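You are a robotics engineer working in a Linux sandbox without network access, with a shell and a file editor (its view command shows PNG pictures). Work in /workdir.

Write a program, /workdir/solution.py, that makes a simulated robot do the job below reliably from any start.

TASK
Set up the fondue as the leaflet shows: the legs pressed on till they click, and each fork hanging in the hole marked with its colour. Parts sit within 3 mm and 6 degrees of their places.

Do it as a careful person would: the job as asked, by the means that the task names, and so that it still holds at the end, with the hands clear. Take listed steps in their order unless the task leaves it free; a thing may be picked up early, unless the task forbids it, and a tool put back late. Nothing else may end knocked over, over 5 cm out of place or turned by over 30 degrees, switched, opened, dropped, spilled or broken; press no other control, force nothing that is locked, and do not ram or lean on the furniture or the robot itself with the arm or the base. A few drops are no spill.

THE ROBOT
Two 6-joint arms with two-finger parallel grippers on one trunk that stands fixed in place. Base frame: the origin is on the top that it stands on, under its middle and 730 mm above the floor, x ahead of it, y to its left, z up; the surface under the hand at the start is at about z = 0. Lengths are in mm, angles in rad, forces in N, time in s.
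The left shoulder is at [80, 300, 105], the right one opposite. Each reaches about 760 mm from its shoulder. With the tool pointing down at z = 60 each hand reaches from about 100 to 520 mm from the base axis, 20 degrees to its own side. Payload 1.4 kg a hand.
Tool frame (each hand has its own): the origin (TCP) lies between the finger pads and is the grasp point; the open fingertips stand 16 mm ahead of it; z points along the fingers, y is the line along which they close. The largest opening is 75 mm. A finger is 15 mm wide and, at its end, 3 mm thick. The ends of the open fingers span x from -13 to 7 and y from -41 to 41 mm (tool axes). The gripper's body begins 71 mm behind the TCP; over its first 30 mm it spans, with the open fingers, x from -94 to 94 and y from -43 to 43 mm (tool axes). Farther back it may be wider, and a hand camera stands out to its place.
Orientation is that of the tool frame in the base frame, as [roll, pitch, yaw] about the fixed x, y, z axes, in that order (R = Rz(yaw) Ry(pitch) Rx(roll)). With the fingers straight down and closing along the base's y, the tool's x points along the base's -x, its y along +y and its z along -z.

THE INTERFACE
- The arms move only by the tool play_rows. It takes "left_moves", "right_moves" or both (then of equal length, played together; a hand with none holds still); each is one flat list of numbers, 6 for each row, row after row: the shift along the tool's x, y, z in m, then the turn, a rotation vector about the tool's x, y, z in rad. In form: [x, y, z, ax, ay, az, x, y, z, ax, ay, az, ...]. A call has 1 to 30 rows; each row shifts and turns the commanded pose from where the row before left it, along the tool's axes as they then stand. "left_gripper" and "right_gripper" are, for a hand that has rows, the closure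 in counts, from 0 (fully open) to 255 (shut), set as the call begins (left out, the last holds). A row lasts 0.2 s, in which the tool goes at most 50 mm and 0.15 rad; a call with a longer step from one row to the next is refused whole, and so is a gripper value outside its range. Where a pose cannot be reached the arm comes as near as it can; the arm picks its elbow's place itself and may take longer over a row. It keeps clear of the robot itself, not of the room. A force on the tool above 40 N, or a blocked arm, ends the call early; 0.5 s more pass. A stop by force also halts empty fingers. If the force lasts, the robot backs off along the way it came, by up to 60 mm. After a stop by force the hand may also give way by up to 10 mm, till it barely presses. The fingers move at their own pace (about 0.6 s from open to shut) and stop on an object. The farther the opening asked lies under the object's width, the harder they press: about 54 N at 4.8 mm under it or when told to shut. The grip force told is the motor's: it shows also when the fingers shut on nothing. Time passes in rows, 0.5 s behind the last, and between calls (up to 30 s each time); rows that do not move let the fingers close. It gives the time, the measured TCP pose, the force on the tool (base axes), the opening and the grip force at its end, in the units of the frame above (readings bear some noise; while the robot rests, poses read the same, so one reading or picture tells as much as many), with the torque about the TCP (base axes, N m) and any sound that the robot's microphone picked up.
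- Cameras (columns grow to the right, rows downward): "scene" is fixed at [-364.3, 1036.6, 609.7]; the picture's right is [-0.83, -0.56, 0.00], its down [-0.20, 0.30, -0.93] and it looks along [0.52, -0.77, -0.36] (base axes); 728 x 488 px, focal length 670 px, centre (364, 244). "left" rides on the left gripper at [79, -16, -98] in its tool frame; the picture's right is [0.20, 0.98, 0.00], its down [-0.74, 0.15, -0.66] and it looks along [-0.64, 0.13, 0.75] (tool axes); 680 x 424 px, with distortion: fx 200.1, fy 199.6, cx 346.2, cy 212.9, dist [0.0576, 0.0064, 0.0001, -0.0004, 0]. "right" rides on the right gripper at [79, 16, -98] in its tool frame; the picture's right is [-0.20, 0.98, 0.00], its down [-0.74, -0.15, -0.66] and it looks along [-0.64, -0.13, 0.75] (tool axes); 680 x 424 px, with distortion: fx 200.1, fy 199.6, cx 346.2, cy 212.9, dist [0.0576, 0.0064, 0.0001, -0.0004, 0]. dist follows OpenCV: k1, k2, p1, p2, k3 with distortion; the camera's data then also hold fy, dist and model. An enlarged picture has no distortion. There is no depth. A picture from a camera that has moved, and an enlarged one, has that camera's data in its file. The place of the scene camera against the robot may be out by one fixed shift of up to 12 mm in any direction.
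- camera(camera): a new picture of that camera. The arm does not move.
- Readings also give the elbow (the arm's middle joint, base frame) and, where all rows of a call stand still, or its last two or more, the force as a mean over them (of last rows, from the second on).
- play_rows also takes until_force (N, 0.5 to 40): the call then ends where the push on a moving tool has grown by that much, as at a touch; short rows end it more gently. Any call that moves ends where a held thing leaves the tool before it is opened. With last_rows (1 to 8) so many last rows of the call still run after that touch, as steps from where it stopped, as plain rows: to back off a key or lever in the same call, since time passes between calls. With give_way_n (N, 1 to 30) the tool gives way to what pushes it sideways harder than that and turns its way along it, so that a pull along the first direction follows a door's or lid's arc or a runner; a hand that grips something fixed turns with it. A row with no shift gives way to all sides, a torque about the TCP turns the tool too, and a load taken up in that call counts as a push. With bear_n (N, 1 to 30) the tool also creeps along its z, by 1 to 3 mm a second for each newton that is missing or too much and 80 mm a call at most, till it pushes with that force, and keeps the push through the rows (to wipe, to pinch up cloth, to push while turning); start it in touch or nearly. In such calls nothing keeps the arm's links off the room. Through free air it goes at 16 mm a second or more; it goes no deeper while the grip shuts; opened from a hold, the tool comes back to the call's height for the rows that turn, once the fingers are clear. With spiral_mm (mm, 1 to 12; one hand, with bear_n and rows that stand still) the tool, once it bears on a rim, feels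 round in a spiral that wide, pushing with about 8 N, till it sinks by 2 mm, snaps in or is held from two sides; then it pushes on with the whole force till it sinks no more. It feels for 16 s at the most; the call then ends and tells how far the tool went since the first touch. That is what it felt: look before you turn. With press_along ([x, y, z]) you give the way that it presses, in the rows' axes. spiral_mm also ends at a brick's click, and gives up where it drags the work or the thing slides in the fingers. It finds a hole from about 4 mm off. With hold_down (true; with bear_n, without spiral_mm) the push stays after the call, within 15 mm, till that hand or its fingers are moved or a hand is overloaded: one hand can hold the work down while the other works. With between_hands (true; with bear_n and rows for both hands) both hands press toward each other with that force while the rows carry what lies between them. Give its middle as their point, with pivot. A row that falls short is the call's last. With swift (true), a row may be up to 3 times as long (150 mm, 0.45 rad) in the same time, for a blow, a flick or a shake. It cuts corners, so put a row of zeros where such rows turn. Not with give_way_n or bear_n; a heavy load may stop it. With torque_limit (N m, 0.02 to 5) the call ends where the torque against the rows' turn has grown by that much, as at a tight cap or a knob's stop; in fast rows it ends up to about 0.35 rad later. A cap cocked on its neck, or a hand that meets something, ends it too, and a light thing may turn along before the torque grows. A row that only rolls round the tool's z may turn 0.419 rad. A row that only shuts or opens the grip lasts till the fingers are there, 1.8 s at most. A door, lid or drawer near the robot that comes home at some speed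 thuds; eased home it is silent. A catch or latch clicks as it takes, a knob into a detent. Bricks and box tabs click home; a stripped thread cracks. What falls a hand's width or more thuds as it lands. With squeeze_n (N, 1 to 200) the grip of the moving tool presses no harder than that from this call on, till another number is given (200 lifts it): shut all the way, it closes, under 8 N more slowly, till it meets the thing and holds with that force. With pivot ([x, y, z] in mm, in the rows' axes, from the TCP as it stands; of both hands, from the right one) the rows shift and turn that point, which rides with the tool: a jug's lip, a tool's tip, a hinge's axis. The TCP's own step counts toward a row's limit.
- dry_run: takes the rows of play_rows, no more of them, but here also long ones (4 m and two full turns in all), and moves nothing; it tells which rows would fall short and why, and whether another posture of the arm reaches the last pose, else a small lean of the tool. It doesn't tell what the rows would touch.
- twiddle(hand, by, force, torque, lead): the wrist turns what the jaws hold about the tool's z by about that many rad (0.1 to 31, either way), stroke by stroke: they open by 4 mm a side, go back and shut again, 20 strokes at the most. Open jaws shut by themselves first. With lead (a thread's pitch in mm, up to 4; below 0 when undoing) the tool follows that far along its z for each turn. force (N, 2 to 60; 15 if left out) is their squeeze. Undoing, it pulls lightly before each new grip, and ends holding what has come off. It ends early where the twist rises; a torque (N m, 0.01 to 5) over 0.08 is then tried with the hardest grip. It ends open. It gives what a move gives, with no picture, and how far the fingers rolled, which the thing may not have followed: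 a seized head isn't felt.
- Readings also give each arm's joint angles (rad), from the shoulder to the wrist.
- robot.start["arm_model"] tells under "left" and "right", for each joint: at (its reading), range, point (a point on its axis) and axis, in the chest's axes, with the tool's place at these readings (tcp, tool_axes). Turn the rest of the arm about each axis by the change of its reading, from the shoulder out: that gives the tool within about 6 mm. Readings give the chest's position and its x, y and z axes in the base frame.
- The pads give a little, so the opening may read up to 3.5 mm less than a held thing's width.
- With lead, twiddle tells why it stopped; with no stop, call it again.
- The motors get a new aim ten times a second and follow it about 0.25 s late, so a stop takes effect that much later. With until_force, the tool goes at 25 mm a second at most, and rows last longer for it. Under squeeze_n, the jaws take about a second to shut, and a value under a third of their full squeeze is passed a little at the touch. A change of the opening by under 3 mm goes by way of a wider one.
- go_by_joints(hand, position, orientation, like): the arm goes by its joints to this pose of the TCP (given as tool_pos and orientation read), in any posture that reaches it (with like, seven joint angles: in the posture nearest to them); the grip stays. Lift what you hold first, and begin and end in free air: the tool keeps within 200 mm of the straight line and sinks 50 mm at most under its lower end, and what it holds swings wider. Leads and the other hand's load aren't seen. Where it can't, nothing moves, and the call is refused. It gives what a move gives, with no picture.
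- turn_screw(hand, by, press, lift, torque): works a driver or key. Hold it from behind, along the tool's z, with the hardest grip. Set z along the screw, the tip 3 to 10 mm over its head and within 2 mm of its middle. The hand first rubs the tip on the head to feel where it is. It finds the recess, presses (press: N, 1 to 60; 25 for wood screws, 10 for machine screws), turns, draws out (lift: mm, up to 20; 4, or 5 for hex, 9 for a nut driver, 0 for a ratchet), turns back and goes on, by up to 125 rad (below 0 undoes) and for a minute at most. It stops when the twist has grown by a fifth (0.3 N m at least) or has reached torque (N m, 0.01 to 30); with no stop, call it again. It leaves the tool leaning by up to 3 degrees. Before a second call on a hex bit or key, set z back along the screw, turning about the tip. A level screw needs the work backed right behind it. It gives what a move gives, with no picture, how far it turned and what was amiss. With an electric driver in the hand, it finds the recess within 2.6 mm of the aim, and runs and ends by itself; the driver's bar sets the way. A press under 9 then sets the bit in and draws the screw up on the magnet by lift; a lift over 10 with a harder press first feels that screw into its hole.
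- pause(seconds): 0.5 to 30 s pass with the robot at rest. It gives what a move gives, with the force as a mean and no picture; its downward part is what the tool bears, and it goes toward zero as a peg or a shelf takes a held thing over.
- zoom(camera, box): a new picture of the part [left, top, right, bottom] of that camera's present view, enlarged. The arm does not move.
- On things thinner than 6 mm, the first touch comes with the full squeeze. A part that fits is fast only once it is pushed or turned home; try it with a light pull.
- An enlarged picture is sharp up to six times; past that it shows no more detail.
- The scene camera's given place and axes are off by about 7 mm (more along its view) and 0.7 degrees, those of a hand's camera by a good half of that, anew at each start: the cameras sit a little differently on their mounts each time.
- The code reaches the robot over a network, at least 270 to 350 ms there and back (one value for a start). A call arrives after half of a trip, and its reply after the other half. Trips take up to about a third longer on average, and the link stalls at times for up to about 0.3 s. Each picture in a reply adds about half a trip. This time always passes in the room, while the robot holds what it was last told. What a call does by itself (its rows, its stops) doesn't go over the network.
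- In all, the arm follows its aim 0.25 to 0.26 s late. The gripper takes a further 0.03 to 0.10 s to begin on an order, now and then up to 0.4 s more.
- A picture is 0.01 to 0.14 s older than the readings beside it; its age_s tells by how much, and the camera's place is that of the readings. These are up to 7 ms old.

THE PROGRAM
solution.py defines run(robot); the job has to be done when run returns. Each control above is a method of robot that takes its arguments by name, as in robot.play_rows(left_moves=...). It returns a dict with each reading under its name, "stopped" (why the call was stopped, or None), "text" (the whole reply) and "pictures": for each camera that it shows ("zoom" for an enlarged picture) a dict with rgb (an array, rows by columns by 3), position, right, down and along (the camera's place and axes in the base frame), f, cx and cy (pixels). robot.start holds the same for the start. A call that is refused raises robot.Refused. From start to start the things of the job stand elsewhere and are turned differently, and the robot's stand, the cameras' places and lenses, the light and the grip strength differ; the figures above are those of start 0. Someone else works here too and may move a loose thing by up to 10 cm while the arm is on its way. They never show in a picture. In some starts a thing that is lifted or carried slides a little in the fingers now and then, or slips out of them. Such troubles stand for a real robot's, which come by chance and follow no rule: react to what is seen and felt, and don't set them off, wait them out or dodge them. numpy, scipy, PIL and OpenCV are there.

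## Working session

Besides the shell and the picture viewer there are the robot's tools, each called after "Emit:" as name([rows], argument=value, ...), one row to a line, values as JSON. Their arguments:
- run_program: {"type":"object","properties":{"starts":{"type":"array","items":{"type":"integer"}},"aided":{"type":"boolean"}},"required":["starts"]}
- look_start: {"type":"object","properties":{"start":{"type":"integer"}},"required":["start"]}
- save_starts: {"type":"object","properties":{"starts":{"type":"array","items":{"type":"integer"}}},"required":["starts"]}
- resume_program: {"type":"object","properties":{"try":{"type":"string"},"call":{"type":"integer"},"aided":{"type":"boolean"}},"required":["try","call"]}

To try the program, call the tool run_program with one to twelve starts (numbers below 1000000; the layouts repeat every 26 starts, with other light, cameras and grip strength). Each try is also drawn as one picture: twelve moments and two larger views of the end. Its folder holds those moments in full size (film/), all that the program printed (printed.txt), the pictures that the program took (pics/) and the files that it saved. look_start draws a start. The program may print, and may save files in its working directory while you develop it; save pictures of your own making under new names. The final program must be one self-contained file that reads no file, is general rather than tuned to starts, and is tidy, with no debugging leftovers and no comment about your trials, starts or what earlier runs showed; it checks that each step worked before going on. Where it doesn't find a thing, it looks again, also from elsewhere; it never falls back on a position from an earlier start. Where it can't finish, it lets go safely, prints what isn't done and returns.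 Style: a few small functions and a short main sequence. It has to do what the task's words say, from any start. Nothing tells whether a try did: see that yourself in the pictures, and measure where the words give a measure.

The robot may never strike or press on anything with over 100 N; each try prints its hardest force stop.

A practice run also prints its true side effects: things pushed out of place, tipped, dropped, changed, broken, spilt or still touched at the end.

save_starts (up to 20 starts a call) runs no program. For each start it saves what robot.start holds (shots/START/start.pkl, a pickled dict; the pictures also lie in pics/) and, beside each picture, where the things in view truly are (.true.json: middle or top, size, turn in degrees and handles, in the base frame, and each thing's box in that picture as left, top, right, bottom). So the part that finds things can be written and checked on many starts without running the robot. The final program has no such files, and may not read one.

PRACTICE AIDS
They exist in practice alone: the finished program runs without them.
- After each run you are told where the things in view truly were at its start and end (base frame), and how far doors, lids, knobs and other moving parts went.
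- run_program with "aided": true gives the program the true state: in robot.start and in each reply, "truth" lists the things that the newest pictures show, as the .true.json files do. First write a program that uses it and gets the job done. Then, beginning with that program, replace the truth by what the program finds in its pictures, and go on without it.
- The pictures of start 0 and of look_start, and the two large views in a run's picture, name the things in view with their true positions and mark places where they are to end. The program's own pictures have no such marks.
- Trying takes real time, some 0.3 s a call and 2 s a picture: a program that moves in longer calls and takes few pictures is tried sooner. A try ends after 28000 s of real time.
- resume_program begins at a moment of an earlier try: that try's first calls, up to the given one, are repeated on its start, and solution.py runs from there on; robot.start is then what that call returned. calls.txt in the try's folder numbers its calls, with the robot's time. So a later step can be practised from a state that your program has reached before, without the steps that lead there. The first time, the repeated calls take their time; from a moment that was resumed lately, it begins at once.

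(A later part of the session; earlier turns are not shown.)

```bash
cd /workdir; cat dev/src/1_geom.py dev/src/2_parts.py
```

```text
"""Sets up the fondue: cup, tea light, four legs, ring, pot and four forks, in the leaflet's order.

The hand cameras find each part by its colours and then fit its outline. One Kalman filter holds
the places of all parts and the errors of both arms, so every picture also calibrates the arm.
Lengths are in mm, angles in rad; a pose is a 4 x 4 matrix, and most functions take stacks of them.
"""
from collections import namedtuple
from contextlib import suppress

import cv2
import numpy as np
from scipy.linalg import block_diag
from scipy.ndimage import gaussian_filter1d
from scipy.spatial.transform import Rotation

inv, norm, PI = np.linalg.inv, np.linalg.norm, np.pi
RANDOM = np.random.default_rng(0)


class Trouble(Exception):
    """A step did not work."""


# ---------------------------------------------------------------- geometry

def shift(x=0, y=0, z=0):
    offset = np.stack(np.broadcast_arrays(x, y, z), -1)
    pose = np.tile(np.eye(4), offset.shape[:-1] + (1, 1))
    pose[..., :3, 3] = offset
    return pose


def spin(axis, angle):
    i, j = {'x': (1, 2), 'y': (2, 0), 'z': (0, 1)}[axis]
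    pose = np.tile(np.eye(4), np.shape(angle) + (1, 1))
    pose[..., i, i] = pose[..., j, j] = np.cos(angle)
    pose[..., j, i], pose[..., i, j] = np.sin(angle), -np.sin(angle)
    return pose


def as_pose(step):
    """The pose for a step of six numbers: a shift and a rotation vector."""
    step = np.array(step, float)
    pose = shift(step[..., 0], step[..., 1], step[..., 2])
    turn = Rotation.from_rotvec(step[..., 3:].reshape(-1, 3)).as_matrix()
    pose[..., :3, :3] = turn.reshape(step.shape[:-1] + (3, 3))
    return pose


def as_step(pose):
    turn = Rotation.from_matrix(pose[..., :3, :3].reshape(-1, 3, 3).copy()).as_rotvec()
    return np.concatenate([pose[..., :3, 3], turn.reshape(pose.shape[:-2] + (3,))], -1)


def apply(pose, points):
    return points @ np.swapaxes(pose[..., :3, :3], -1, -2) + pose[..., None, :3, 3]


def heading(pose):
    return np.arctan2(pose[..., 1, 0], pose[..., 0, 0])


def circle(radius, z, count=12, start=0.0):
    angle = start + np.arange(count) * 2 * PI / count
    return np.c_[radius * np.cos(angle), radius * np.sin(angle), np.full(count, z)]


class Belief:
    """A Kalman filter. What it is asked or told is a pose, given as a function of its state."""

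    def __init__(self):
        self.x, self.cov = np.zeros(0), np.zeros((0, 0))

    def add(self, sigma):
        self.x = np.r_[self.x, np.zeros(len(sigma))]
        self.cov = block_diag(self.cov, np.diag(np.square(sigma)))
        return np.arange(len(self.x) - len(sigma), len(self.x))

    def loosen(self, span, sigma, keep=1.0):
        scale = np.ones(len(self.x))
        scale[span] = keep
        self.x, self.cov = self.x * scale, self.cov * np.outer(scale, scale)
        self.cov[span, span] += np.square(sigma)

    def predict(self, function):
        """Gives the pose, its slope against the state and its covariance."""
        poses = function(self.x + 1e-5 * np.eye(len(self.x) + 1, len(self.x), -1))
        slope = as_step(inv(poses[0]) @ poses[1:]).T / 1e-5
        return poses[0], slope, slope @ self.cov @ slope.T

    def update(self, slope, before, step, after):
        """Takes in that a predicted pose was found a step off, its covariance going from before to after."""
        gain = self.cov @ slope.T @ inv(before)
        self.x = self.x + gain @ step
        self.cov = self.cov - gain @ (before - after) @ gain.T
        self.cov = (self.cov + self.cov.T) / 2

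    def insist(self, function, sigma):
        """Takes in that the pose is the identity, to within sigma."""
        pose, slope, cov = self.predict(function)
        self.update(slope, cov + np.diag(np.square(sigma)), as_step(inv(pose)), 0)

    def redefine(self, span, function):
        """Lets the span stand for the error of this pose from now on."""
        pose, slope, _ = self.predict(function)
        change = np.eye(len(self.x))
        change[span] = slope
        self.x[span], self.cov = 0, change @ self.cov @ change.T
        return pose


# ---------------------------------------------------------------- the robot's build

SIGN = {'left': -1, 'right': 1}
MOUNT = {'left': as_pose([78.7, -16.3, -98, -.5997, -.4877, 1.3039]),
         'right': as_pose([78.7, 16.3, -98, -.5152, -.6324, 1.6901])}
LINKS = [(shift(20), 'y'), (shift(z=264), 'y'), (shift(-60, 0, 245), 'y'), (shift(z=74), 'x'), (shift(), 'z')]
FLANGE = shift(44, 0, 166.3)
LOW = np.array([-2.58, -1.536, .42, -1.536, -1.536, -2.059])
HIGH = np.array([2.58, 2.059, 3.054, 1.536, 1.536, 2.059])
FRICTION = np.array([.005, .010, .011, .007, .007, .006])    # how far each joint trails its aim
STIFFNESS = np.array([75, 75, 75, 10, 10, 10]) * 1e3         # N mm per rad


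def frames(side, q):
    """The poses of the six links and of the tool at these joint angles."""
    out = [shift(60, -300 * SIGN[side], 105) @ spin('z', q[..., 0])]
    for i, (offset, axis) in enumerate(LINKS, 1):
        out.append(out[-1] @ offset @ spin(axis, q[..., i]))
    return out + [out[-1] @ FLANGE]


def joints(side, tool):
    """The joint angles for a pose of the tool; nan where it is too far."""
    x, y, z = np.moveaxis((tool @ inv(FLANGE))[..., :3, 3] - [60, -300 * SIGN[side], 105], -1, 0)
    yaw = np.arctan2(y, x)
    rest = spin('z', -yaw) @ tool
    pitch = np.arctan2(rest[..., 0, 2], rest[..., 2, 2]) % (2 * PI)
    out, up = np.hypot(x, y) - 20 - 74 * np.sin(pitch), z - 74 * np.cos(pitch)
    upper, fore = 264, np.hypot(60, 245)
    cosine = (out ** 2 + up ** 2 - upper ** 2 - fore ** 2) / (2 * upper * fore)
    bend = np.arccos(np.where(abs(cosine) < 1, cosine, np.nan))
    shoulder = np.arctan2(out, up) - np.arctan2(fore * np.sin(bend), upper + fore * cosine)
    elbow = bend + np.arctan2(60, 245)
    return np.stack([yaw, shoulder, elbow, pitch - shoulder - elbow, np.arcsin(np.clip(-rest[..., 1, 2], -1, 1)),
                     np.arctan2(rest[..., 1, 0], rest[..., 1, 1])], -1)


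def finger_edges(opening, side):
    """The outer front edge and the inner back edge of a finger, from the tip on, in the tool's frame."""
    along = np.array([0, 10, 20, 32, 48, 62])
    front = np.c_[np.full(6, 7), side * (opening / 2 + np.array([1.1, 3.4, 4.9, 7.8, 14.6, 20.3])), 16 - along]
    back = np.c_[[-.4, -12.5, -21.7, -31.4, -44.5, -75], side * (opening / 2 + .04 * along - .56), 16 - along]
    return front, back


# ---------------------------------------------------------------- the kit

Block = namedtuple('Block', 'pose half radius bore')
Kind = namedtuple('Kind', 'blocks outlines spots turns')


def block(radius, foot, top, half=(0, 0), bore=-1e3, at=shift()):
    """An upright cylinder or tube, or with half a box with corners of that radius."""
    return Block(at @ shift(z=(foot + top) / 2), (*half, (top - foot) / 2), radius, bore)


def core(b):
    """The block made solid and a little smaller."""
    return Block(b.pose, np.maximum(np.array(b.half) - 2, 0), b.radius - 2.5, -1e3)


def lathe(*profile, at=shift()):
    """Points on a turned shape, from its radii and heights."""
    return apply(at, np.vstack([circle(radius, z, 72) for radius, z in profile]))


def column(radius, foot, top, count=1):
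    return np.vstack([circle(radius, z, count) for z in np.linspace(foot, top, 5)])


COLOURS = ['yellow', 'green', 'blue', 'red']                 # round the ring, from its far side
PINS = [shift(*p) for p in circle(67.2, 0, 4, PI / 4)]
HOLES = dict(zip(COLOURS, (shift(*p) for p in circle(80, 0, 4))))
PEGS = [shift(x, 0, 12) for x in (-69, -23, 23, 69)]
HANDLE = shift(74.5, 0, 55.3) @ spin('y', 1.46)
SHEET = spin('y', .49)
PRINTS = np.array([[0, 210 - u, 297 - v] for u, v in
                   [(57, 78), (160, 88), (262, 92), (365, 97), (50, 172), (148, 172), (252, 174), (90, 245)]])

# blocks: the room it takes. outlines: convex shapes, each with the tone in which it stands out.
# spots: where it shows a colour (weight above 0) or does not. turns: the headings that look different.
BOARD = Kind([block(100, 0, 16, bore=25)] + [block(4, 16, 28, at=pin) for pin in PINS],
             [('warm', lathe((100, 1), (100, 13), (99, 15), (97, 16)))]
             + [('any', lathe((3.8, 16), (3.8, 26.4), (2.65, 28), at=pin)) for pin in PINS]
             + [('cool', lathe((2.65, 28), at=pin)) for pin in PINS],
             [('brown', .6, circle(42, 16)), ('brown', .9, circle(88, 16, 24)), ('brown', -1, circle(116, 8, 24))]
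             + [('brown', -.2, apply(pin, column(1.5, 17, 27, 3))) for pin in PINS], np.radians(np.arange(-45, 45, 3)))
RING = Kind([block(96, 0, 7, bore=48)],
            [('any', lathe((96, 0), (96, 7)))] + [(c, lathe((13.9, 7), at=HOLES[c])) for c in COLOURS],
            [(c, .4, apply(HOLES[c], circle(9, 7, 6))) for c in COLOURS], np.radians(np.arange(-180, 180, 5)))
CUP = Kind([block(24, 0, 19, bore=20)], [('gilt', lathe((24, 0), (24, 19)))],
           [('gold', 1, circle(15, 14)), ('gold', -1, circle(38, 10))], [0])
LIGHT = Kind([block(19, 0, 16)], [('any', lathe((18.8, 15))), ('any', lathe((19.1, -.3), (19, 15)))],
             [('white', 1, circle(11, 15)), ('white', -1.5, circle(30, 12))], [0])
LEG = Kind([block(7.5, 0, 70), block(3.6, 70, 81)], [('dim', lathe((7.3, -.5), (7.45, 69.5)))],
           [('black', 1.2, column(0, 15, 62)), ('black', -1.2, column(17, 15, 62, 6))], [0])
PEG_BOARD = Kind([block(0, 0, 20, (95, 22))], [('dim', lathe((7.5, 8), (7.5, 70), at=peg)) for peg in PEGS],
                 [(name, weight / 6, apply(peg, points)) for peg in PEGS for name, weight, points in LEG.spots]
                 + [('tan', .6, np.array([[x, y, 20] for x in (-88, -46, 0, 46, 88) for y in (-12, 12)])),
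                    ('tan', -.4, np.array([[x, y, 10] for x in (-112, -46, 46, 112) for y in (-38, 38)]))],
                 np.radians(np.arange(-90, 90, 4)))
POT = Kind([block(57, 14, 70, bore=54), block(47.3, 0, 14), block(9, -16, 65, at=HANDLE)],
           [('warm', lathe((56.3, 16.5), (58.2, 68.8), (58.4, 70))), ('cool', lathe((55.5, 70))),
            ('warm', lathe((8.3, -2), (9.2, 56), (7.6, 60), (4.6, 63), at=HANDLE))],
           [('brown', .8, circle(56, 45)), ('brown', -.4, circle(30, 70, 6)), ('brown', -.6, circle(95, 45)[1:]),
            ('brown', .6, apply(HANDLE, column(0, 5, 57))),
            ('brown', -.6, apply(HANDLE @ spin('z', PI / 2), column(22, 25, 57, 2)))],
           np.radians(np.arange(-180, 180, 5)))
FORK = {c: Kind([block(7, 71, 147), block(3.5, 0, 71)], [(c, lathe((6.7, 70.5), (6.6, 144.2), (5, 145.6)))],
                [(c, 1.2, column(0, 80, 140)), (c, -1.2, column(17, 80, 140, 6))], [0]) for c in COLOURS}
HOLDER = Kind([block(0, 0, 86, (98, 15)), block(0, 0, 10, (98, 30))], [], [], [])
REST = Kind([block(0, -14, 0, (6, 51))] + [block(0, -14, 0, (90, 6), at=shift(y=y)) for y in (-45, 45)], [], [], [])
LEAFLET = Kind([block(1, 0, 297, (30, 210), at=SHEET @ shift(30))], [],
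               [('tan', 1.2, apply(SHEET, PRINTS)), ('tan', -.6, apply(SHEET, PRINTS + [0, 52, 0])),
                ('tan', -.6, apply(SHEET, PRINTS - [0, 52, 0]))], np.radians(np.arange(-40, 41, 2)))


def gaps(points, blocks):
    """How far each point lies outside each block; the blocks make the last axis."""
    pose, half, radius, bore = (np.array(field, np.float32) for field in zip(*blocks))
    back = inv(pose)
    flat = np.reshape(points, (-1, 3)).astype(np.float32)
    x, y, z = (abs(flat @ back[:, i, :3].T + back[:, i, 3]) - half[:, i] for i in range(3))
    out = np.sqrt(np.maximum(x, 0) ** 2 + np.maximum(y, 0) ** 2) + np.minimum(np.maximum(x, y), 0)
    out = np.maximum(out - radius, bore - out)
    gap = np.sqrt(np.maximum(out, 0) ** 2 + np.maximum(z, 0) ** 2) + np.minimum(np.maximum(out, z), 0)
    return gap.reshape(np.shape(points)[:-1] + (-1,))


def flat(slide, turn=0.001):
    """The uncertainty of a thing that stands level."""
    return [slide, slide, .1, .001, .001, turn]


class Thing:
    """A part with its uncertain pose, on the table or carried by a hand or by another part."""

    carrier = base = origin = None
    lost = clicked = False

    def __init__(self, belief, name, kind):
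        self.belief, self.name, self.kind, self.span = belief, name, kind, belief.add(np.ones(6))

    def pose(self, x=None):
        x = self.belief.x if x is None else x
        own = self.base @ as_pose(x[..., self.span])
        return self.carrier.pose(x) @ own if self.carrier else own

    def put(self, pose, sigma, carrier=None):
        self.base, self.carrier = pose, carrier
        self.belief.loosen(self.span, sigma, keep=0)

    def loosen(self, sigma):
        self.belief.loosen(self.span, sigma)

    def hand_to(self, carrier):
        relative = (lambda x: inv(carrier.pose(x)) @ self.pose(x)) if carrier else self.pose
        self.base, self.carrier = self.belief.redefine(self.span, relative), carrier

    def blocks(self):
        pose = self.pose()
        return [b._replace(pose=pose @ b.pose) for b in self.kind.blocks]
```

```bash
cd /workdir; cat dev/src/3_vision.py
```

```text
# ---------------------------------------------------------------- seeing

HUES = {'brown': (19, 8, .3), 'gold': (37, 11, .62), 'tan': (22, 22, .25), 'yellow': (51, 10, .3),
        'green': (133, 25, .25), 'blue': (224, 20, .3), 'red': (-4, 12, .3)}    # hue, its spread, least saturation
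TONES = {'warm': (1, -.5, -.5), 'cool': (-1, .5, .5), 'gilt': (0, 1, -1), 'dim': (-.1, -.1, -.1),    # weights of R, G, B
         'yellow': (.3, .7, -1), 'green': (-.7, 1, -.3), 'blue': (-.7, -.3, 1), 'red': (.7, -1, .3)}
CELL = 4
TABLE = np.stack(np.meshgrid(np.arange(-80, 600, CELL), np.arange(-960, 720, CELL), 0, indexing='ij'), -1)[:, :, 0]


def ramp(value, width):
    return np.clip(.5 + value / width, 0, 1)


class Picture:
    """A picture of a hand camera, with the state of the arm at which it was taken."""

    def __init__(self, arm, shot):
        self.arm, self.q, self.opening = arm, arm.q, arm.opening
        self.rgb = shot['rgb'].astype(np.float32) / arm.white
        self.focal, self.centre = shot['f'], np.float32([shot['cx'], shot['cy']]) - .5
        self.size = np.array(self.rgb.shape[1::-1])
        self.maps = {}
        self.free = np.pad(np.ones(self.size[::-1] - 6, np.float32), 3)
        palm = np.array([[x, y, z] for x in (-95, 7) for y in (-62, 62) for z in (-55, -110)])
        hand = [np.vstack(finger_edges(self.opening, side)) for side in (-1, 1)] + [palm]
        for points in hand:
            hull = cv2.convexHull(self.project(apply(inv(arm.mount()), points)).astype(np.int32))
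            cv2.fillConvexPoly(self.free, hull, 0)
            cv2.polylines(self.free, [hull], True, 0, int(4 + self.focal / 80))

    def pose(self, x=None):
        return self.arm.pose(x, self.q) @ self.arm.mount(x)

    def project(self, points):
        return points[..., :2] / np.maximum(points[..., 2:], 1) * self.focal + self.centre

    def read(self, image, pixels):
        return cv2.remap(image, np.float32(pixels), None, cv2.INTER_LINEAR, borderMode=cv2.BORDER_REPLICATE)

    def colour(self, name):
        """How well each pixel has that colour, from 0 to 1."""
        if name not in self.maps:
            hue, saturation, value = cv2.split(cv2.cvtColor(cv2.GaussianBlur(self.rgb, (0, 0), .7), cv2.COLOR_RGB2HSV))
            if name in HUES:
                middle, spread, least = HUES[name]
                match = ramp(spread - abs((hue - middle + 180) % 360 - 180), 4) * ramp(saturation - least, .2)
                match *= ramp(value - 35, 20)
            else:
                ground = cv2.medianBlur(np.clip(value, 1, 255).astype(np.uint8), 91)
                match = ramp(.5 - value / ground, .3) if name == 'black' else ramp(value / ground - 1.3, .3)
                match *= ramp(.4 * value + 10 - saturation * value * 1.5, 20)
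            self.maps[name] = match * self.free
        return self.maps[name]

    def matches(self, spots, stances):
        """For each stance, how well the colours fit a thing at each place of the table; about 1 at best."""
        view, planes, rim = inv(self.pose()), {}, 60
        rows, columns = TABLE.shape[:2]
        wide = np.moveaxis(np.mgrid[-rim:rows + rim, -rim:columns + rim], 0, -1) * CELL + TABLE[0, 0, :2]
        wide = (wide @ view[:3, :2].T + view[:3, 3]).astype(np.float32)
        for stance in stances:
            match = np.zeros((rows, columns), np.float32)
            for name, weight, points in spots:
                for x, y, z in np.round(apply(stance, points) / CELL).astype(int) + [rim, rim, 0]:
                    if (name, z) not in planes:
                        pixels = self.project(wide + np.float32(view[:3, 2] * z * CELL))
                        planes[name, z] = self.read(self.colour(name), pixels)
                    match += weight / len(points) * planes[name, z][x:x + rows, y:y + columns]
            yield match


def scan(pictures, spots, stances, allowed):
    """Yields the poses on the table at which the pictures show these colours, the best first."""
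    votes = np.zeros(allowed.shape, np.float32)
    for picture in pictures:
        for vote, match in zip(votes, picture.matches(spots, stances)):
            vote += np.clip(match - .15, 0, None) ** 2
    votes *= allowed
    best = votes.max(0)
    while best.max() > .2:
        row, column = np.unravel_index(best.argmax(), best.shape)
        DEBUG('candidate', TABLE[row, column], round(float(best.max()), 2))  #DEV
        yield shift(*TABLE[row, column]) @ stances[votes[:, row, column].argmax()]
        best[norm(TABLE - TABLE[row, column], axis=-1) < 25] = 0


Edge = namedtuple('Edge', 'points normals tones line')


def trace(picture, view, corners, tone, count):
    """Evenly spaced points on a line of corners, with its normals in the picture and its tone."""
    pixels = picture.project(apply(view, corners))
    sides = np.diff(pixels, axis=0)
    length = np.r_[0, np.cumsum(norm(sides, axis=1))]
    count = int(np.clip(length[-1] / 3, 6, count))
    at = (np.arange(count) + .5) / count * length[-1]
    sides = sides[np.clip(np.searchsorted(length, at) - 1, 0, None)]
    return Edge(np.stack([np.interp(at, length, c) for c in corners.T], -1),
                sides[:, ::-1] * [1, -1] / (norm(sides, axis=1, keepdims=True) + 1e-9),
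                np.tile(TONES.get(tone, (0, 0, 0)), (count, 1)), np.zeros(count, int))


def join(lines):
    return Edge(*map(np.concatenate, zip(*(edge._replace(line=edge.line + i) for i, edge in enumerate(lines)))))


def outline(picture, view, kind, screens):
    """The points of a thing's outlines that neither the hand nor one of the blocks hides."""
    lines = []
    for tone, points in kind.outlines:
        pixels = picture.project(apply(view, points)).astype(np.float32)
        hull = cv2.convexHull(pixels, returnPoints=False).ravel()
        lines.append(trace(picture, view, points[np.r_[hull, hull[0]]], tone, 40 + np.ptp(points, axis=0).max()))
    edge = join(lines)
    seen = apply(view, edge.points)
    keep = (picture.read(picture.free, picture.project(seen[None]))[0] > .5) & (seen[:, 2] > 20)
    if screens and keep.any():
        rays = seen[keep] * np.clip(1 - np.geomspace(1, 300, 50)[:, None, None] / norm(seen[keep], axis=1)[:, None], 0, 1)
        keep[keep] = gaps(apply(picture.pose(), rays), screens).min((0, 2)) > .3
    return Edge(*(field[keep] for field in edge))


def contrast(inner, outer, tones):
    """How much more of its tone an edge has inside than outside; any other difference counts a little."""
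    change = (inner - outer) / (inner + outer + 30) * 2
    return (change * tones).sum(-1) + abs(change).sum(-1) * np.where(tones.any(-1), .025 * np.ptp(tones, axis=-1), .1)


def roam(picture, view, edge, cov):
    """Searches the likely steps from a predicted view for the one that lays the outline on edges."""
    root, steps = np.linalg.cholesky(cov), np.zeros((1, 6))
    few = Edge(*(field[::len(field) // 100 + 1] for field in edge))
    trials = picture.project(apply(view @ as_pose(RANDOM.normal(size=(50, 6)) @ root.T), few.points))
    blur, spread = np.median(trials.std(0)), 1.3
    while blur * spread > 1.5:
        width = np.clip(blur * spread / 4, 1.5, 5 * picture.focal / norm(view[:3, 3]))
        soft = cv2.GaussianBlur(picture.rgb, (0, 0), width / 2)
        steps = np.vstack([steps, np.resize(steps, (1000, 6)) + RANDOM.normal(0, spread, (1000, 6))])
        pixels = picture.project(apply(view @ as_pose(steps @ root.T), few.points))
        inner, outer = (picture.read(soft, pixels + way * width * few.normals) for way in (-1, 1))
        score = (np.tanh(contrast(inner, outer, few.tones) / .2) * picture.read(picture.free, pixels)).mean(1)
        steps = steps[np.argsort(.003 * (steps ** 2).sum(1) - score)[:15]]
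        spread *= .5
    return root @ steps[0]


def nearest_edges(picture, pixels, edge, reach):
    """How far along its normal each point is from an edge of its tone, and whether there is one."""
    along = np.arange(-reach - 4, reach + 4.1, .5)
    lines = pixels[:, None] + edge.normals[:, None] * along[:, None]
    aside = edge.normals[:, None, ::-1] * [1, -1]
    strip = np.mean([picture.read(picture.rgb, lines + k * aside) for k in (-1, 0, 1)], 0)
    strip = gaussian_filter1d(strip, 1.2, axis=1)
    inner, outer, along = strip[:, :-6], strip[:, 6:], along[3:-3]
    strength = contrast(inner, outer, edge.tones[:, None])
    best = (strength * np.exp(-.5 * (along / reach) ** 2)).argmax(1)
    weight = (norm(inner - outer, axis=2) * np.maximum(strength, 0)) ** 2 * (abs(along - along[best, None]) < 2.1)
    offset = (weight * along).sum(1) / (weight.sum(1) + 1e-9)
    return offset, (strength[np.arange(len(best)), best] > .04) & (abs(offset) < reach + 1)


def fit(belief, picture, function, edges_at):
    """Fits an outline to the picture and, if enough of it lies on edges, tells the belief."""
    view, slope, cov = belief.predict(function)
    cov = cov + np.diag(np.square([.1, .1, .1, .001, .001, .001]))
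    edge = edges_at(view)
    if len(edge.points) < 12:
        return None
    scale = picture.focal / np.median(apply(view, edge.points)[:, 2])
    noise = np.hypot(.4, .15 * scale)
    step = np.r_[roam(picture, view, edge, cov), 0]          # the last number: how much too wide the outline looks
    prior = inv(block_diag(cov, (.7 * noise) ** 2))
    for reach in (6, 4, 3, 3):
        edge = edges_at(view @ as_pose(step[:6]))
        if len(edge.points) < 12:
            return None
        pixels = picture.project(apply(view @ as_pose(step[:6] + 1e-5 * np.eye(7, 6, -1)), edge.points))
        pull = np.c_[((pixels[1:] - pixels[0]) * edge.normals).sum(-1).T / 1e-5, np.ones(len(edge.points))]
        offset, found = nearest_edges(picture, pixels[0], edge, reach * noise)
        wanted = offset + pull[:, :6] @ step[:6]
        for _ in range(4):
            miss = (wanted - pull @ step) / noise
            weight = found / (1 + (2 * miss / reach) ** 2) ** 2
            share = np.bincount(edge.line, weight)[edge.line] / np.bincount(edge.line)[edge.line]
            weight *= (share > .25 * (reach < 4)) / noise ** 2 / max(2, len(found) / 40)
            after = inv(prior + pull.T * weight @ pull)
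            step = after @ (pull.T * weight @ wanted)
    support, surprise = np.mean(found & (abs(miss) < 2.5)), step @ prior @ step
    good = bool(support > min(.5, .3 + 15 / len(found)) and surprise < 30)
    REPORT(picture, view, step, edge, offset, found & (abs(miss) < 2.5), support, surprise, good, scale)  #DEV
    if good:
        belief.update(slope, cov, step[:6], after[:6, :6])
    return good


def REPORT(*a): pass  #DEV
def DEBUG(*a): pass  #DEV
```

```bash
cd /workdir; cat dev/src/4_arm.py dev/src/5_task.py
```

```text
# ---------------------------------------------------------------- moving

SLACK = np.array([.002, .002, .002, .003, .003, .003])       # errors of the joints that change as they move
ROW = np.array([1e3, 1e3, 1e3, 1, 1, 1])                     # the units of a row
HOME = np.array([0, -.5, 1.75, 1.5, 0, 0])
ARM_BALLS = {0: [(0, 0, -70, 42), (20, 0, 0, 50)],           # link: x, y, z and radius of the balls that cover it
             1: [(0, 0, 70, 36), (0, 0, 130, 36), (0, 0, 200, 36), (0, 0, 264, 50)],
             2: [(-55, 0, 50, 45), (-60, 0, 120, 30), (-60, 0, 180, 30), (-60, 0, 245, 42)],
             3: [(-55, 0, 74, 38), (0, 0, 74, 34)],
             6: [(-44, 0, -125, 32), (-44, 0, -90, 32), (10, 0, -110, 16), (45, 0, -110, 16)]
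             + [(x, y, -72, 18) for x in (-78, -44, -10) for y in (-28, 28)]}
POST = [block(53, 0, 45), block(36, 45, 80), block(24, 0, 540, at=shift(3, 0, 80) @ spin('y', -.34))]
FEET = [block(0, 0, 52, (38, 106), at=shift(60, y)) for y in (-300, 300)]    # the robot keeps its hands out of these


class Arm:
    """One arm: its readings, its errors as far as they are known, and its moves."""

    def __init__(self, robot, belief, side):
        self.robot, self.belief, self.side = robot, belief, side
        self.offsets, self.slack = belief.add([.03] * 6), belief.add(SLACK)
        self.stand = belief.add([8, 8, 8, .015, .025, .01])
        self.camera = belief.add([3, 3.5, 5, .006, .006, .006])
        self.white, self.held, self.heard = np.ones(3, np.float32), None, ''
        self.bias = self.idle_bias = np.zeros(6)             # how far the aim has to lie off a wanted posture
        self.take(robot.start)
        self.aim, self.seen = frames(side, self.q)[-1], self.q

    def take(self, reply):
        tool = shift(*reply[self.side + '_tool_pos'])
        tool[:3, :3] = Rotation.from_euler('xyz', reply[self.side + '_orientation']).as_matrix()
        self.q, self.opening = joints(self.side, tool), reply[self.side + '_opening']
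        self.posture = reply[self.side + '_joint angles']
        self.heard += str(reply.get('heard', ''))
        self.force = np.array(reply[self.side + '_ft_force'])  #DEV

    def heard_click(self):
        return 'snap' in self.heard or 'click' in self.heard

    def mount(self, x=None):
        return MOUNT[self.side] @ as_pose((self.belief.x if x is None else x)[..., self.camera])

    def links(self, x=None, q=None):
        x, q = self.belief.x if x is None else x, self.q if q is None else q
        stand = as_pose(x[..., self.stand])
        return [stand @ link for link in frames(self.side, q + x[..., self.offsets] + x[..., self.slack])]

    def pose(self, x=None, q=None):
        """Where the tool truly is."""
        return self.links(x, q)[-1]

    def solve(self, tool):
        """The joint readings at which the tool truly has this pose."""
        x = self.belief.x
        return joints(self.side, inv(as_pose(x[self.stand])) @ tool) - x[self.offsets] - x[self.slack]

    def relax(self, q):
        """Lets the belief forget the joints' slack, as far as they have moved since the last picture."""
        keep, self.seen = np.exp(-norm(q - self.seen) / .3), q
        self.belief.loosen(self.slack, SLACK * np.sqrt(1 - keep ** 2), keep)

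    def balls(self, q, extra=()):
        """Middles and radii of balls that cover the arm, and of further ones given in the tool's frame."""
        links = self.links(q=q)
        camera = [*MOUNT[self.side][:3, 3] + [4, 0, -6], 20]
        groups = [(i, np.reshape(balls, (-1, 4))) for i, balls in [*ARM_BALLS.items(), (6, camera), (6, extra)]]
        return (np.concatenate([apply(links[i], balls[:, :3]) for i, balls in groups], -2),
                np.concatenate([balls[:, 3] for _, balls in groups]))

    def hand(self):
        load = (self.held.kind, inv(self.pose()) @ self.held.pose()) if self.held else ()
        return hand_balls(self.opening, *load)

    def rows(self, path, pace):
        """The rows that lead the aim through these joint angles, and the aim after each."""
        rows, aims, start = [], [self.aim], joints(self.side, self.aim)
        for q in np.array(path) + self.bias:
            tools = frames(self.side, np.linspace(start, q, 21))[-1]
            steps = as_step(inv(tools[:-1]) @ tools[1:]) * 20
            count = int(max(norm(steps[:, :3], axis=1).max(), norm(steps[:, 3:], axis=1).max() * 250) / pace) + 1
            for tool in frames(self.side, np.linspace(start, q, count + 1)[1:])[-1]:
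                rows.append(np.round(as_step(inv(aims[-1]) @ tool) / ROW, 4))
                aims.append(aims[-1] @ as_pose(rows[-1] * ROW))
            start = q
        return rows, aims[1:]

    def allows(self, path):
        """Whether the robot, which keeps clear of itself, would follow the path."""
        rows = min((self.rows(path, pace)[0] for pace in (50, 100, 200)), key=lambda rows: len(rows) > 30)
        return self.side + ' hand would fall short' not in self.robot.dry_run(**self.moves(rows))

    def reaches(self, tool):
        """Whether the robot would take up this pose, by whatever way."""
        q = self.solve(tool) + self.bias
        if not np.isfinite(q).all():
            return False
        reply = self.robot.dry_run(**self.moves(as_step(inv(self.aim) @ frames(self.side, q)[-1]) / ROW))
        short = reply.get(self.side + ' hand would fall short')
        return not short or 'another posture of the arm reaches' in short

    def moves(self, rows):
        return {self.side + '_moves': np.ravel(rows).tolist()}

    def play(self, path, pace=30, **options):
        if not np.isfinite(path).all():
            raise Trouble('a pose is out of reach')
        rows, aims = self.rows(path, pace)
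        for i in range(0, len(rows), 30):
            reply = self.robot.play_rows(**self.moves(rows[i:i + 30]), **options)
            self.take(reply)
            self.aim = aims[i:i + 30][-1]
            if reply['stopped'] or 'out of reach' in reply['text']:
                near = not reply['stopped'] and norm(joints(self.side, self.aim) - self.bias - self.q) < .15
                DEBUG('  SHORT', near, reply['stopped'])  #DEV
                if not (near and self.reset_aim(self.aim)):
                    self.reset_aim(frames(self.side, np.clip(self.q + self.bias, LOW, HIGH))[-1])
                    raise Trouble(reply['stopped'] or 'the arm cannot get there')

    def reset_aim(self, aim):
        """Rows count from the robot's own aim, which a stop or a short row shifts; this sets it anew."""
        self.aim = aim
        try:
            self.take(self.robot.go_by_joints(hand=self.side, position=aim[:3, 3].tolist(), like=self.posture,
                                              orientation=Rotation.from_matrix(aim[:3, :3]).as_euler('xyz').tolist()))
        except self.robot.Refused:
            return False
        return True

    def grip(self, opening):
        here = joints(self.side, self.aim) - self.bias
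        self.play([here] * 3, **{self.side + '_gripper': int(round(255 * (1 - opening / 75)))})

    def shiver(self, path):
        """Follows the path with a small, dying tremor, which frees the joints of their friction."""
        path = np.concatenate([path, [path[-1]] * 8])
        size = np.r_[np.full(len(path) - 9, 1.6), np.linspace(1.8, .6, 8), 0] * (-1) ** np.arange(len(path))
        self.play(path + size[:, None] * FRICTION * [1, 1, -1, -1, -1, 1] * 1.2)

    def settle(self, tool, within=1.0):
        """Brings the tool to this pose, learning on the way how far its load pulls it off the aim."""
        q = self.solve(tool)
        for _ in range(4):
            self.shiver([q])
            self.bias = self.bias + (q - self.q) - np.clip(.7 * (q - self.q), -.7 * FRICTION, .7 * FRICTION)
            self.idle_bias = self.idle_bias if self.held else self.bias
            miss = np.r_[(self.pose() - tool)[:3, 3], as_step(inv(tool) @ self.pose())[3:]]
            DEBUG('  settle', miss * DEG, 'bias', self.bias * 1e3, 'F', self.force)  #DEV
            if norm(miss * [1, 1, .3, 60, 60, 60]) < within:
                return

    def glide(self, tool, pace=6):
        """Moves the tool in a straight line."""
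        start = self.pose()
        step = as_step(inv(start) @ tool)
        path = self.solve(start @ as_pose(np.linspace(0, step, int(norm(step[:3]) / pace) + 3)))
        self.play(path[1:] + FRICTION * np.clip(np.diff(path, axis=0) / .001, -1, 1))

    def picture(self, points=None):
        """An enlarged picture of the part of the view that holds these points."""
        lens = self.robot.start['pictures'][self.side]
        size = np.array(lens['rgb'].shape[1::-1])
        middle, half = size / 2, size / 2
        if points is not None:
            seen = apply(inv(self.pose() @ self.mount()), points)
            rays = np.clip(seen[:, :2] / np.maximum(seen[:, 2:], 10), -2, 2)
            pixels = rays * (1 + .06 * (rays ** 2).sum(1, keepdims=True)) * lens['f'] + [lens['cx'], lens['cy']]
            low, high = np.clip(pixels.min(0), 0, size), np.clip(pixels.max(0), 0, size)
            half = size / 2 * np.clip(((high - low) / size).max(), .2, 1)
            middle = np.clip((low + high) / 2, half, size - half)
        box = [int(v) for v in np.r_[middle - half, middle + half]]
        return Picture(self, self.robot.zoom(camera=self.side, box=box)['pictures']['zoom'])


def hand_balls(opening, kind=None, pose=None):
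    """Balls that cover the fingers and a thing of that kind held at that pose in the tool's frame."""
    balls = [np.c_[front + share * (back - front), np.linspace(-1, 8, 6)]
             for front, back in (finger_edges(opening, side) for side in (-1, 1)) for share in (0, .33, .67, 1)]
    for b in kind.blocks if kind else []:
        for z in np.linspace(-b.half[2], b.half[2], 2 + int(b.half[2] / 10)):
            points = apply(pose @ b.pose, circle(b.radius, z, 3 + int(b.radius / 5)))
            balls.append(np.c_[points, np.zeros(len(points))])
    return np.vstack(balls)


def clearance(arm, q, extra, blocks):
    """How far the arm stays from the blocks, the table and itself; below 0 where it cannot have the posture."""
    room = np.full(q.shape[:-1], -50.0)
    valid = ((q > LOW) & (q < HIGH)).all(-1)
    found = []
    for some in np.array_split(q[valid], valid.sum() // 40 + 1) if valid.any() else []:
        middles, radii = arm.balls(some, extra)
        outside = np.minimum(gaps(middles[:, 2:], blocks).min(-1), middles[:, 2:, 2]) - radii[2:]
        apart = norm(middles[:, 10:, None] - middles[:, None, :5], axis=-1) - radii[10:, None] - radii[:5]
        found += list(np.minimum(outside.min(1), apart.min((1, 2)) + 4))
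    room[valid] = found
    return room


def route(arm, goal, extra, blocks):
    """Joint angles of a short way to the goal that keeps well clear of everything."""
    if not ((goal > LOW) & (goal < HIGH)).all():
        raise Trouble('a pose is out of reach')
    start = np.clip(arm.q, LOW + .002, HIGH - .002)
    ends = clearance(arm, np.array([start, goal]), extra, blocks)

    def crowding(ways, count):
        q = np.moveaxis(np.linspace(ways[:, :-1], ways[:, 1:], count, False), 0, 2).reshape(len(ways), -1, 6)
        wanted = np.minimum(ends[0] + 80 * norm(q - start, axis=-1), ends[1] + 80 * norm(q - goal, axis=-1))
        return np.maximum(np.minimum(wanted, 28) - clearance(arm, q, extra, blocks), 0) * 28 / wanted.clip(14, 28)

    ways, refused = np.linspace(start, goal, 4)[None], []
    for attempt in range(16):
        lack = crowding(ways[:1], 40).max()
        if lack < 3 + attempt:
            DEBUG('  route', attempt, 'ends', ends, 'lack %.1f' % lack)  #DEV
            if arm.allows(ways[0, 1:]):
                return ways[0, 1:]
            refused.append(ways[0])
        trials = np.resize(ways, (40, 4, 6))
        vias = trials[:, 1:3]
        vias += RANDOM.random((40, 1, 1)) ** (1 + attempt) * (HOME - vias) * [0, 1, 1, 1, 0, 0]
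        vias += RANDOM.normal(size=vias.shape) * RANDOM.uniform(.02, .25, (40, 1, 1))
        vias[:] = np.clip(vias, LOW + .1, HIGH - .1)
        ways = np.concatenate([ways, trials])
        lack = crowding(ways, 10)
        length = norm(np.diff(ways, axis=1), axis=-1).sum(1)
        shunned = sum(np.exp(-((ways - way) ** 2).sum((1, 2))) for way in refused)
        ways = ways[np.argsort(lack.max(1) + 3 * lack.mean(1) + 2 * length + 8 * shunned)[:4]]
    raise Trouble('there is no clear way')


# ---------------------------------------------------------------- the table

LYING = shift(z=7.5) @ spin('z', np.arange(48) * PI / 24) @ spin('y', PI / 2)    # the stances of a fallen rod
ASTRAY = [8, 8, 6, .08, .08, .08]                            # the uncertainty of a thing that has left its place


class Table:
    """What is known of the arms and of the things on the table."""

    def __init__(self, robot):
        self.robot, self.belief, self.board = robot, Belief(), None
        self.arms = [Arm(robot, self.belief, side) for side in SIGN]
        self.things, self.fixed, self.views = [], list(POST), []

    def blocks(self, but=()):
        return self.fixed + [b for thing in self.things if thing not in but and not thing.lost
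                             for b in thing.blocks()]

    def obstacles(self, arm, but=()):
        """All that this arm must not touch once the other one is parked."""
        other = next(a for a in self.arms if a is not arm)
        balls = [block(r, -r, r, at=shift(*m)) for m, r in zip(*other.balls(parked(other)))]
        return self.blocks(but) + FEET + balls[:14]

    def travel(self, arm, goal):
        arm.play(route(arm, goal, arm.hand(), self.obstacles(arm, [arm.held])), 18 if arm.held else 30)

    def park(self, but=None):
        for arm in self.arms:
            if arm is not but and norm(arm.q - parked(arm)) > .1:
                self.travel(arm, parked(arm))

    def observe(self, picture, thing):
        """Whether the picture shows the thing near where it is believed; None if it is hidden there."""
        picture.arm.relax(picture.q)
        screens = self.blocks([thing]) + [core(b) for b in thing.blocks()]
        picture.name = thing.name  #DEV
        return fit(self.belief, picture, lambda x: inv(picture.pose(x)) @ thing.pose(x),
                   lambda view: outline(picture, view, thing.kind, screens))

    def look(self, arm, thing, *others):
        doubt = 3 * np.sqrt(self.belief.predict(lambda x: inv(arm.pose(x)) @ thing.pose(x))[2][:3, :3].trace()) + 5
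        points = apply(thing.pose(), np.vstack([points[::6] for _, points in thing.kind.outlines]))
        picture = arm.picture(np.vstack([points + way * doubt for way in np.r_[np.eye(3), -np.eye(3)]]))
        for other in others:
            self.observe(picture, other)
        return self.observe(picture, thing)

    def survey(self, turn=0.0):
        """Takes pictures of the whole table from high up, with one arm after the other."""
        self.views = []
        for arm in self.arms:
            self.park(arm)
            way = SIGN[arm.side]
            for yaw, wrist in (-.7, 1), (-.2, 1), (.4, 1), (.6, -1), (-.1, -1), (-.7, -1):
                self.travel(arm, HOME + way * np.array([yaw + turn, 0, 0, 0, -.6 * wrist, 1.9 * wrist]))
                self.views.append(arm.picture())

    def peer(self, x, y):
        """Adds two pictures of a place on the table, from two sides and as near as is safe."""
        arm, place = self.arms[int(y < 0)], np.array([[x, y, 30]])
        self.park(arm)
        yaw = np.arctan2(y + 300 * SIGN[arm.side], x - 60)
        for wrist in (-1, 1) if arm.q[5] < 0 else (1, -1):
            turn, lean, nod, side, roll = RANDOM.uniform([-.7, 0, -.5, -.7, .6], [.7, .6, 0, .3, 1.9], (400, 5)).T
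            q = HOME + np.c_[yaw + turn, lean, -lean, nod, side * wrist, roll * wrist]
            seen = apply(inv(arm.pose(q=q) @ arm.mount()), place)[:, 0]
            room = clearance(arm, q, arm.hand(), self.obstacles(arm, [arm.held]))
            cost = norm(seen, axis=1) + 2 * norm(seen[:, :2] + seen[:, 2:] * [0, .3], axis=1) - 50 * room.clip(max=35)
            self.travel(arm, q[cost.argmin()])
            self.views.append(arm.picture())

    def confirm(self, thing, pose, sigma):
        """Whether most of the pictures from above show the thing's outline about there."""
        before = self.belief.x.copy(), self.belief.cov.copy(), thing.base, thing.carrier
        thing.put(pose, sigma)
        views = sorted(self.views, key=lambda view: norm((inv(view.pose()) @ pose)[:2, 3] + [0, 150]))
        seen = [self.observe(view, thing) for view in views] if thing.kind.outlines else [True]
        DEBUG('spot', thing.name, pose[:3, 3], round(np.degrees(heading(pose))), ''.join({None: '', True: '+', False: '-'}[s] for s in seen))  #DEV
        if seen.count(True) <= seen.count(False):
            self.belief.x, self.belief.cov, thing.base, thing.carrier = before
        return seen.count(True) > seen.count(False)

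    def spot(self, thing, stances, sigma, near, within):
        """Whether the pictures from above show the thing: its colours propose a place, its outline proves it."""
        taken = [b._replace(bore=-1e3) for b in self.blocks([thing])]
        close = norm(TABLE[..., :2] - near, axis=-1) < within
        free = {z: close & (gaps(TABLE + [0, 0, z + 5], taken).min(-1) > 1) for z in set(stances[:, 2, 3])}
        poses = scan(self.views, thing.kind.spots, stances, np.array([free[z] for z in stances[:, 2, 3]]))
        return any(self.confirm(thing, pose, sigma) for pose, _ in zip(poses, range(8)))

    def search(self, thing, stances, sigma, near, within):
        """Spots the thing, if need be in new pictures and farther off."""
        for turn in (.2, -.2, None):
            if self.spot(thing, stances, sigma, near, within):
                return
            if turn:
                self.survey(turn)
                for way in (-1, 1):
                    self.peer(near[0], near[1] + way * min(within / 2, 330))
                within += 250
        raise Trouble(f'the {thing.name} is nowhere to be seen')

    def add(self, name, kind, pose, sigma, carrier):
        thing = Thing(self.belief, name, kind)
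        thing.put(pose, sigma, carrier)
        self.things.append(thing)
        return thing

    def find(self, name, kind, height, near, within):
        thing = Thing(self.belief, name, kind)
        sigma = flat(8 if self.things else 25, .06 if len(kind.turns) > 1 else .001)
        self.search(thing, shift(z=height) @ spin('z', kind.turns), sigma, near, within)
        self.things.append(thing)
        return thing

    def find_again(self, thing, *guesses):
        """Looks for a thing that has left its place, first at the poses guessed."""
        near, self.views = thing.pose()[:2, 3], []
        self.peer(*near)
        if not any(self.confirm(thing, pose, np.multiply(ASTRAY, .3)) for pose in guesses):
            stances = spin('z', thing.kind.turns)
            stances = np.r_[stances, LYING] if thing.kind.blocks[0].radius < 10 else stances
            self.search(thing, np.r_[stances, shift(z=15) @ stances], ASTRAY, near, 200)
        thing.lost = False


def parked(arm):
    return HOME - [.7 * SIGN[arm.side], 0, 0, 0, 0, 0]


def tune_camera(table, arm):
    """Takes the camera's colour cast from the survey, and its place on the hand from the fingers' outline."""
    views = [view for view in table.views if view.arm is arm]
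    pixels = np.vstack([view.rgb[view.free > 0][::9] for view in views]) + 1
    arm.white = np.median(pixels / pixels.mean(1, keepdims=True), 0)
    for view in views:
        lines = [line for side in (-1, 1) for front, back in [finger_edges(view.opening, side)]
                 for line in (front[::side], back[:5][::-side])]
        free, view.free = view.free, np.ones_like(view.free)
        view.rgb /= arm.white
        view.name = 'fingers'  #DEV
        fit(table.belief, view, lambda x: inv(arm.mount(x)),
            lambda pose: join([trace(view, pose, line, 'dim', 40) for line in lines]))
        view.free = free


def find_kit(table):
    """Finds all parts, the racks that hold them and the leaflet, and notes the unknown room beyond the legs."""
    for arm in table.arms:
        arm.play([HOME + arm.q * [1, 0, 0, 0, 0, 1], parked(arm)])
    table.survey()
    for arm in table.arms:
        tune_camera(table, arm)
    board = table.board = table.find('board', BOARD, 0, (250, 0), 1000)
    middle = board.pose()[:2, 3]
    ring = table.find('ring', RING, 14, middle, 600)
    leaflet = table.find('leaflet', LEAFLET, 0, middle, 400)
    for aside in (-300, 380):
        table.peer(middle[0] - 30, middle[1] + aside)
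    forks = {c: table.find(c + ' fork', FORK[c], 15, middle, 600) for c in COLOURS}
    for thing, within in (board, 4), (leaflet, 60):          # fine marks show only once the cameras agree
        table.spot(thing, spin('z', thing.kind.turns), flat(8, .06), thing.pose()[:2, 3], within)
    pegs = table.find('peg board', PEG_BOARD, 0, middle, 600)
    legs = [table.add('leg', LEG, peg, [.4, .4, .2, .015, .015, .001], pegs) for peg in PEGS]
    places = np.array([fork.pose()[:2, 3] for fork in forks.values()])
    along = np.linalg.svd(places - places.mean(0))[2][0]
    holder = shift(*places.mean(0)) @ spin('z', np.arctan2(along[1], along[0]))
    for fork in forks.values():
        fork.base = fork.belief.redefine(fork.span, lambda x: fork.pose(x) @ spin('z', heading(holder)))
    table.add('fork holder', HOLDER, inv(forks['red'].pose()) @ holder, flat(1), forks['red']).hand_to(None)
    table.add('ring rest', REST, shift(), flat(1), ring).hand_to(None)
    outmost = max((leg.pose()[1, 3] - middle[1] for leg in legs), key=abs)
    table.fixed.append(block(0, 0, 136, (300, 150), at=shift(450, middle[1] + outmost + 208 * np.sign(outmost))))
    pot, cup, light = (table.find(name, kind, 0, middle, 600)
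                       for name, kind in (('pot', POT), ('cup', CUP), ('tea light', LIGHT)))
    board.loosen(flat(1, .1))
    return board, cup, light, legs, ring, pot, forks
```

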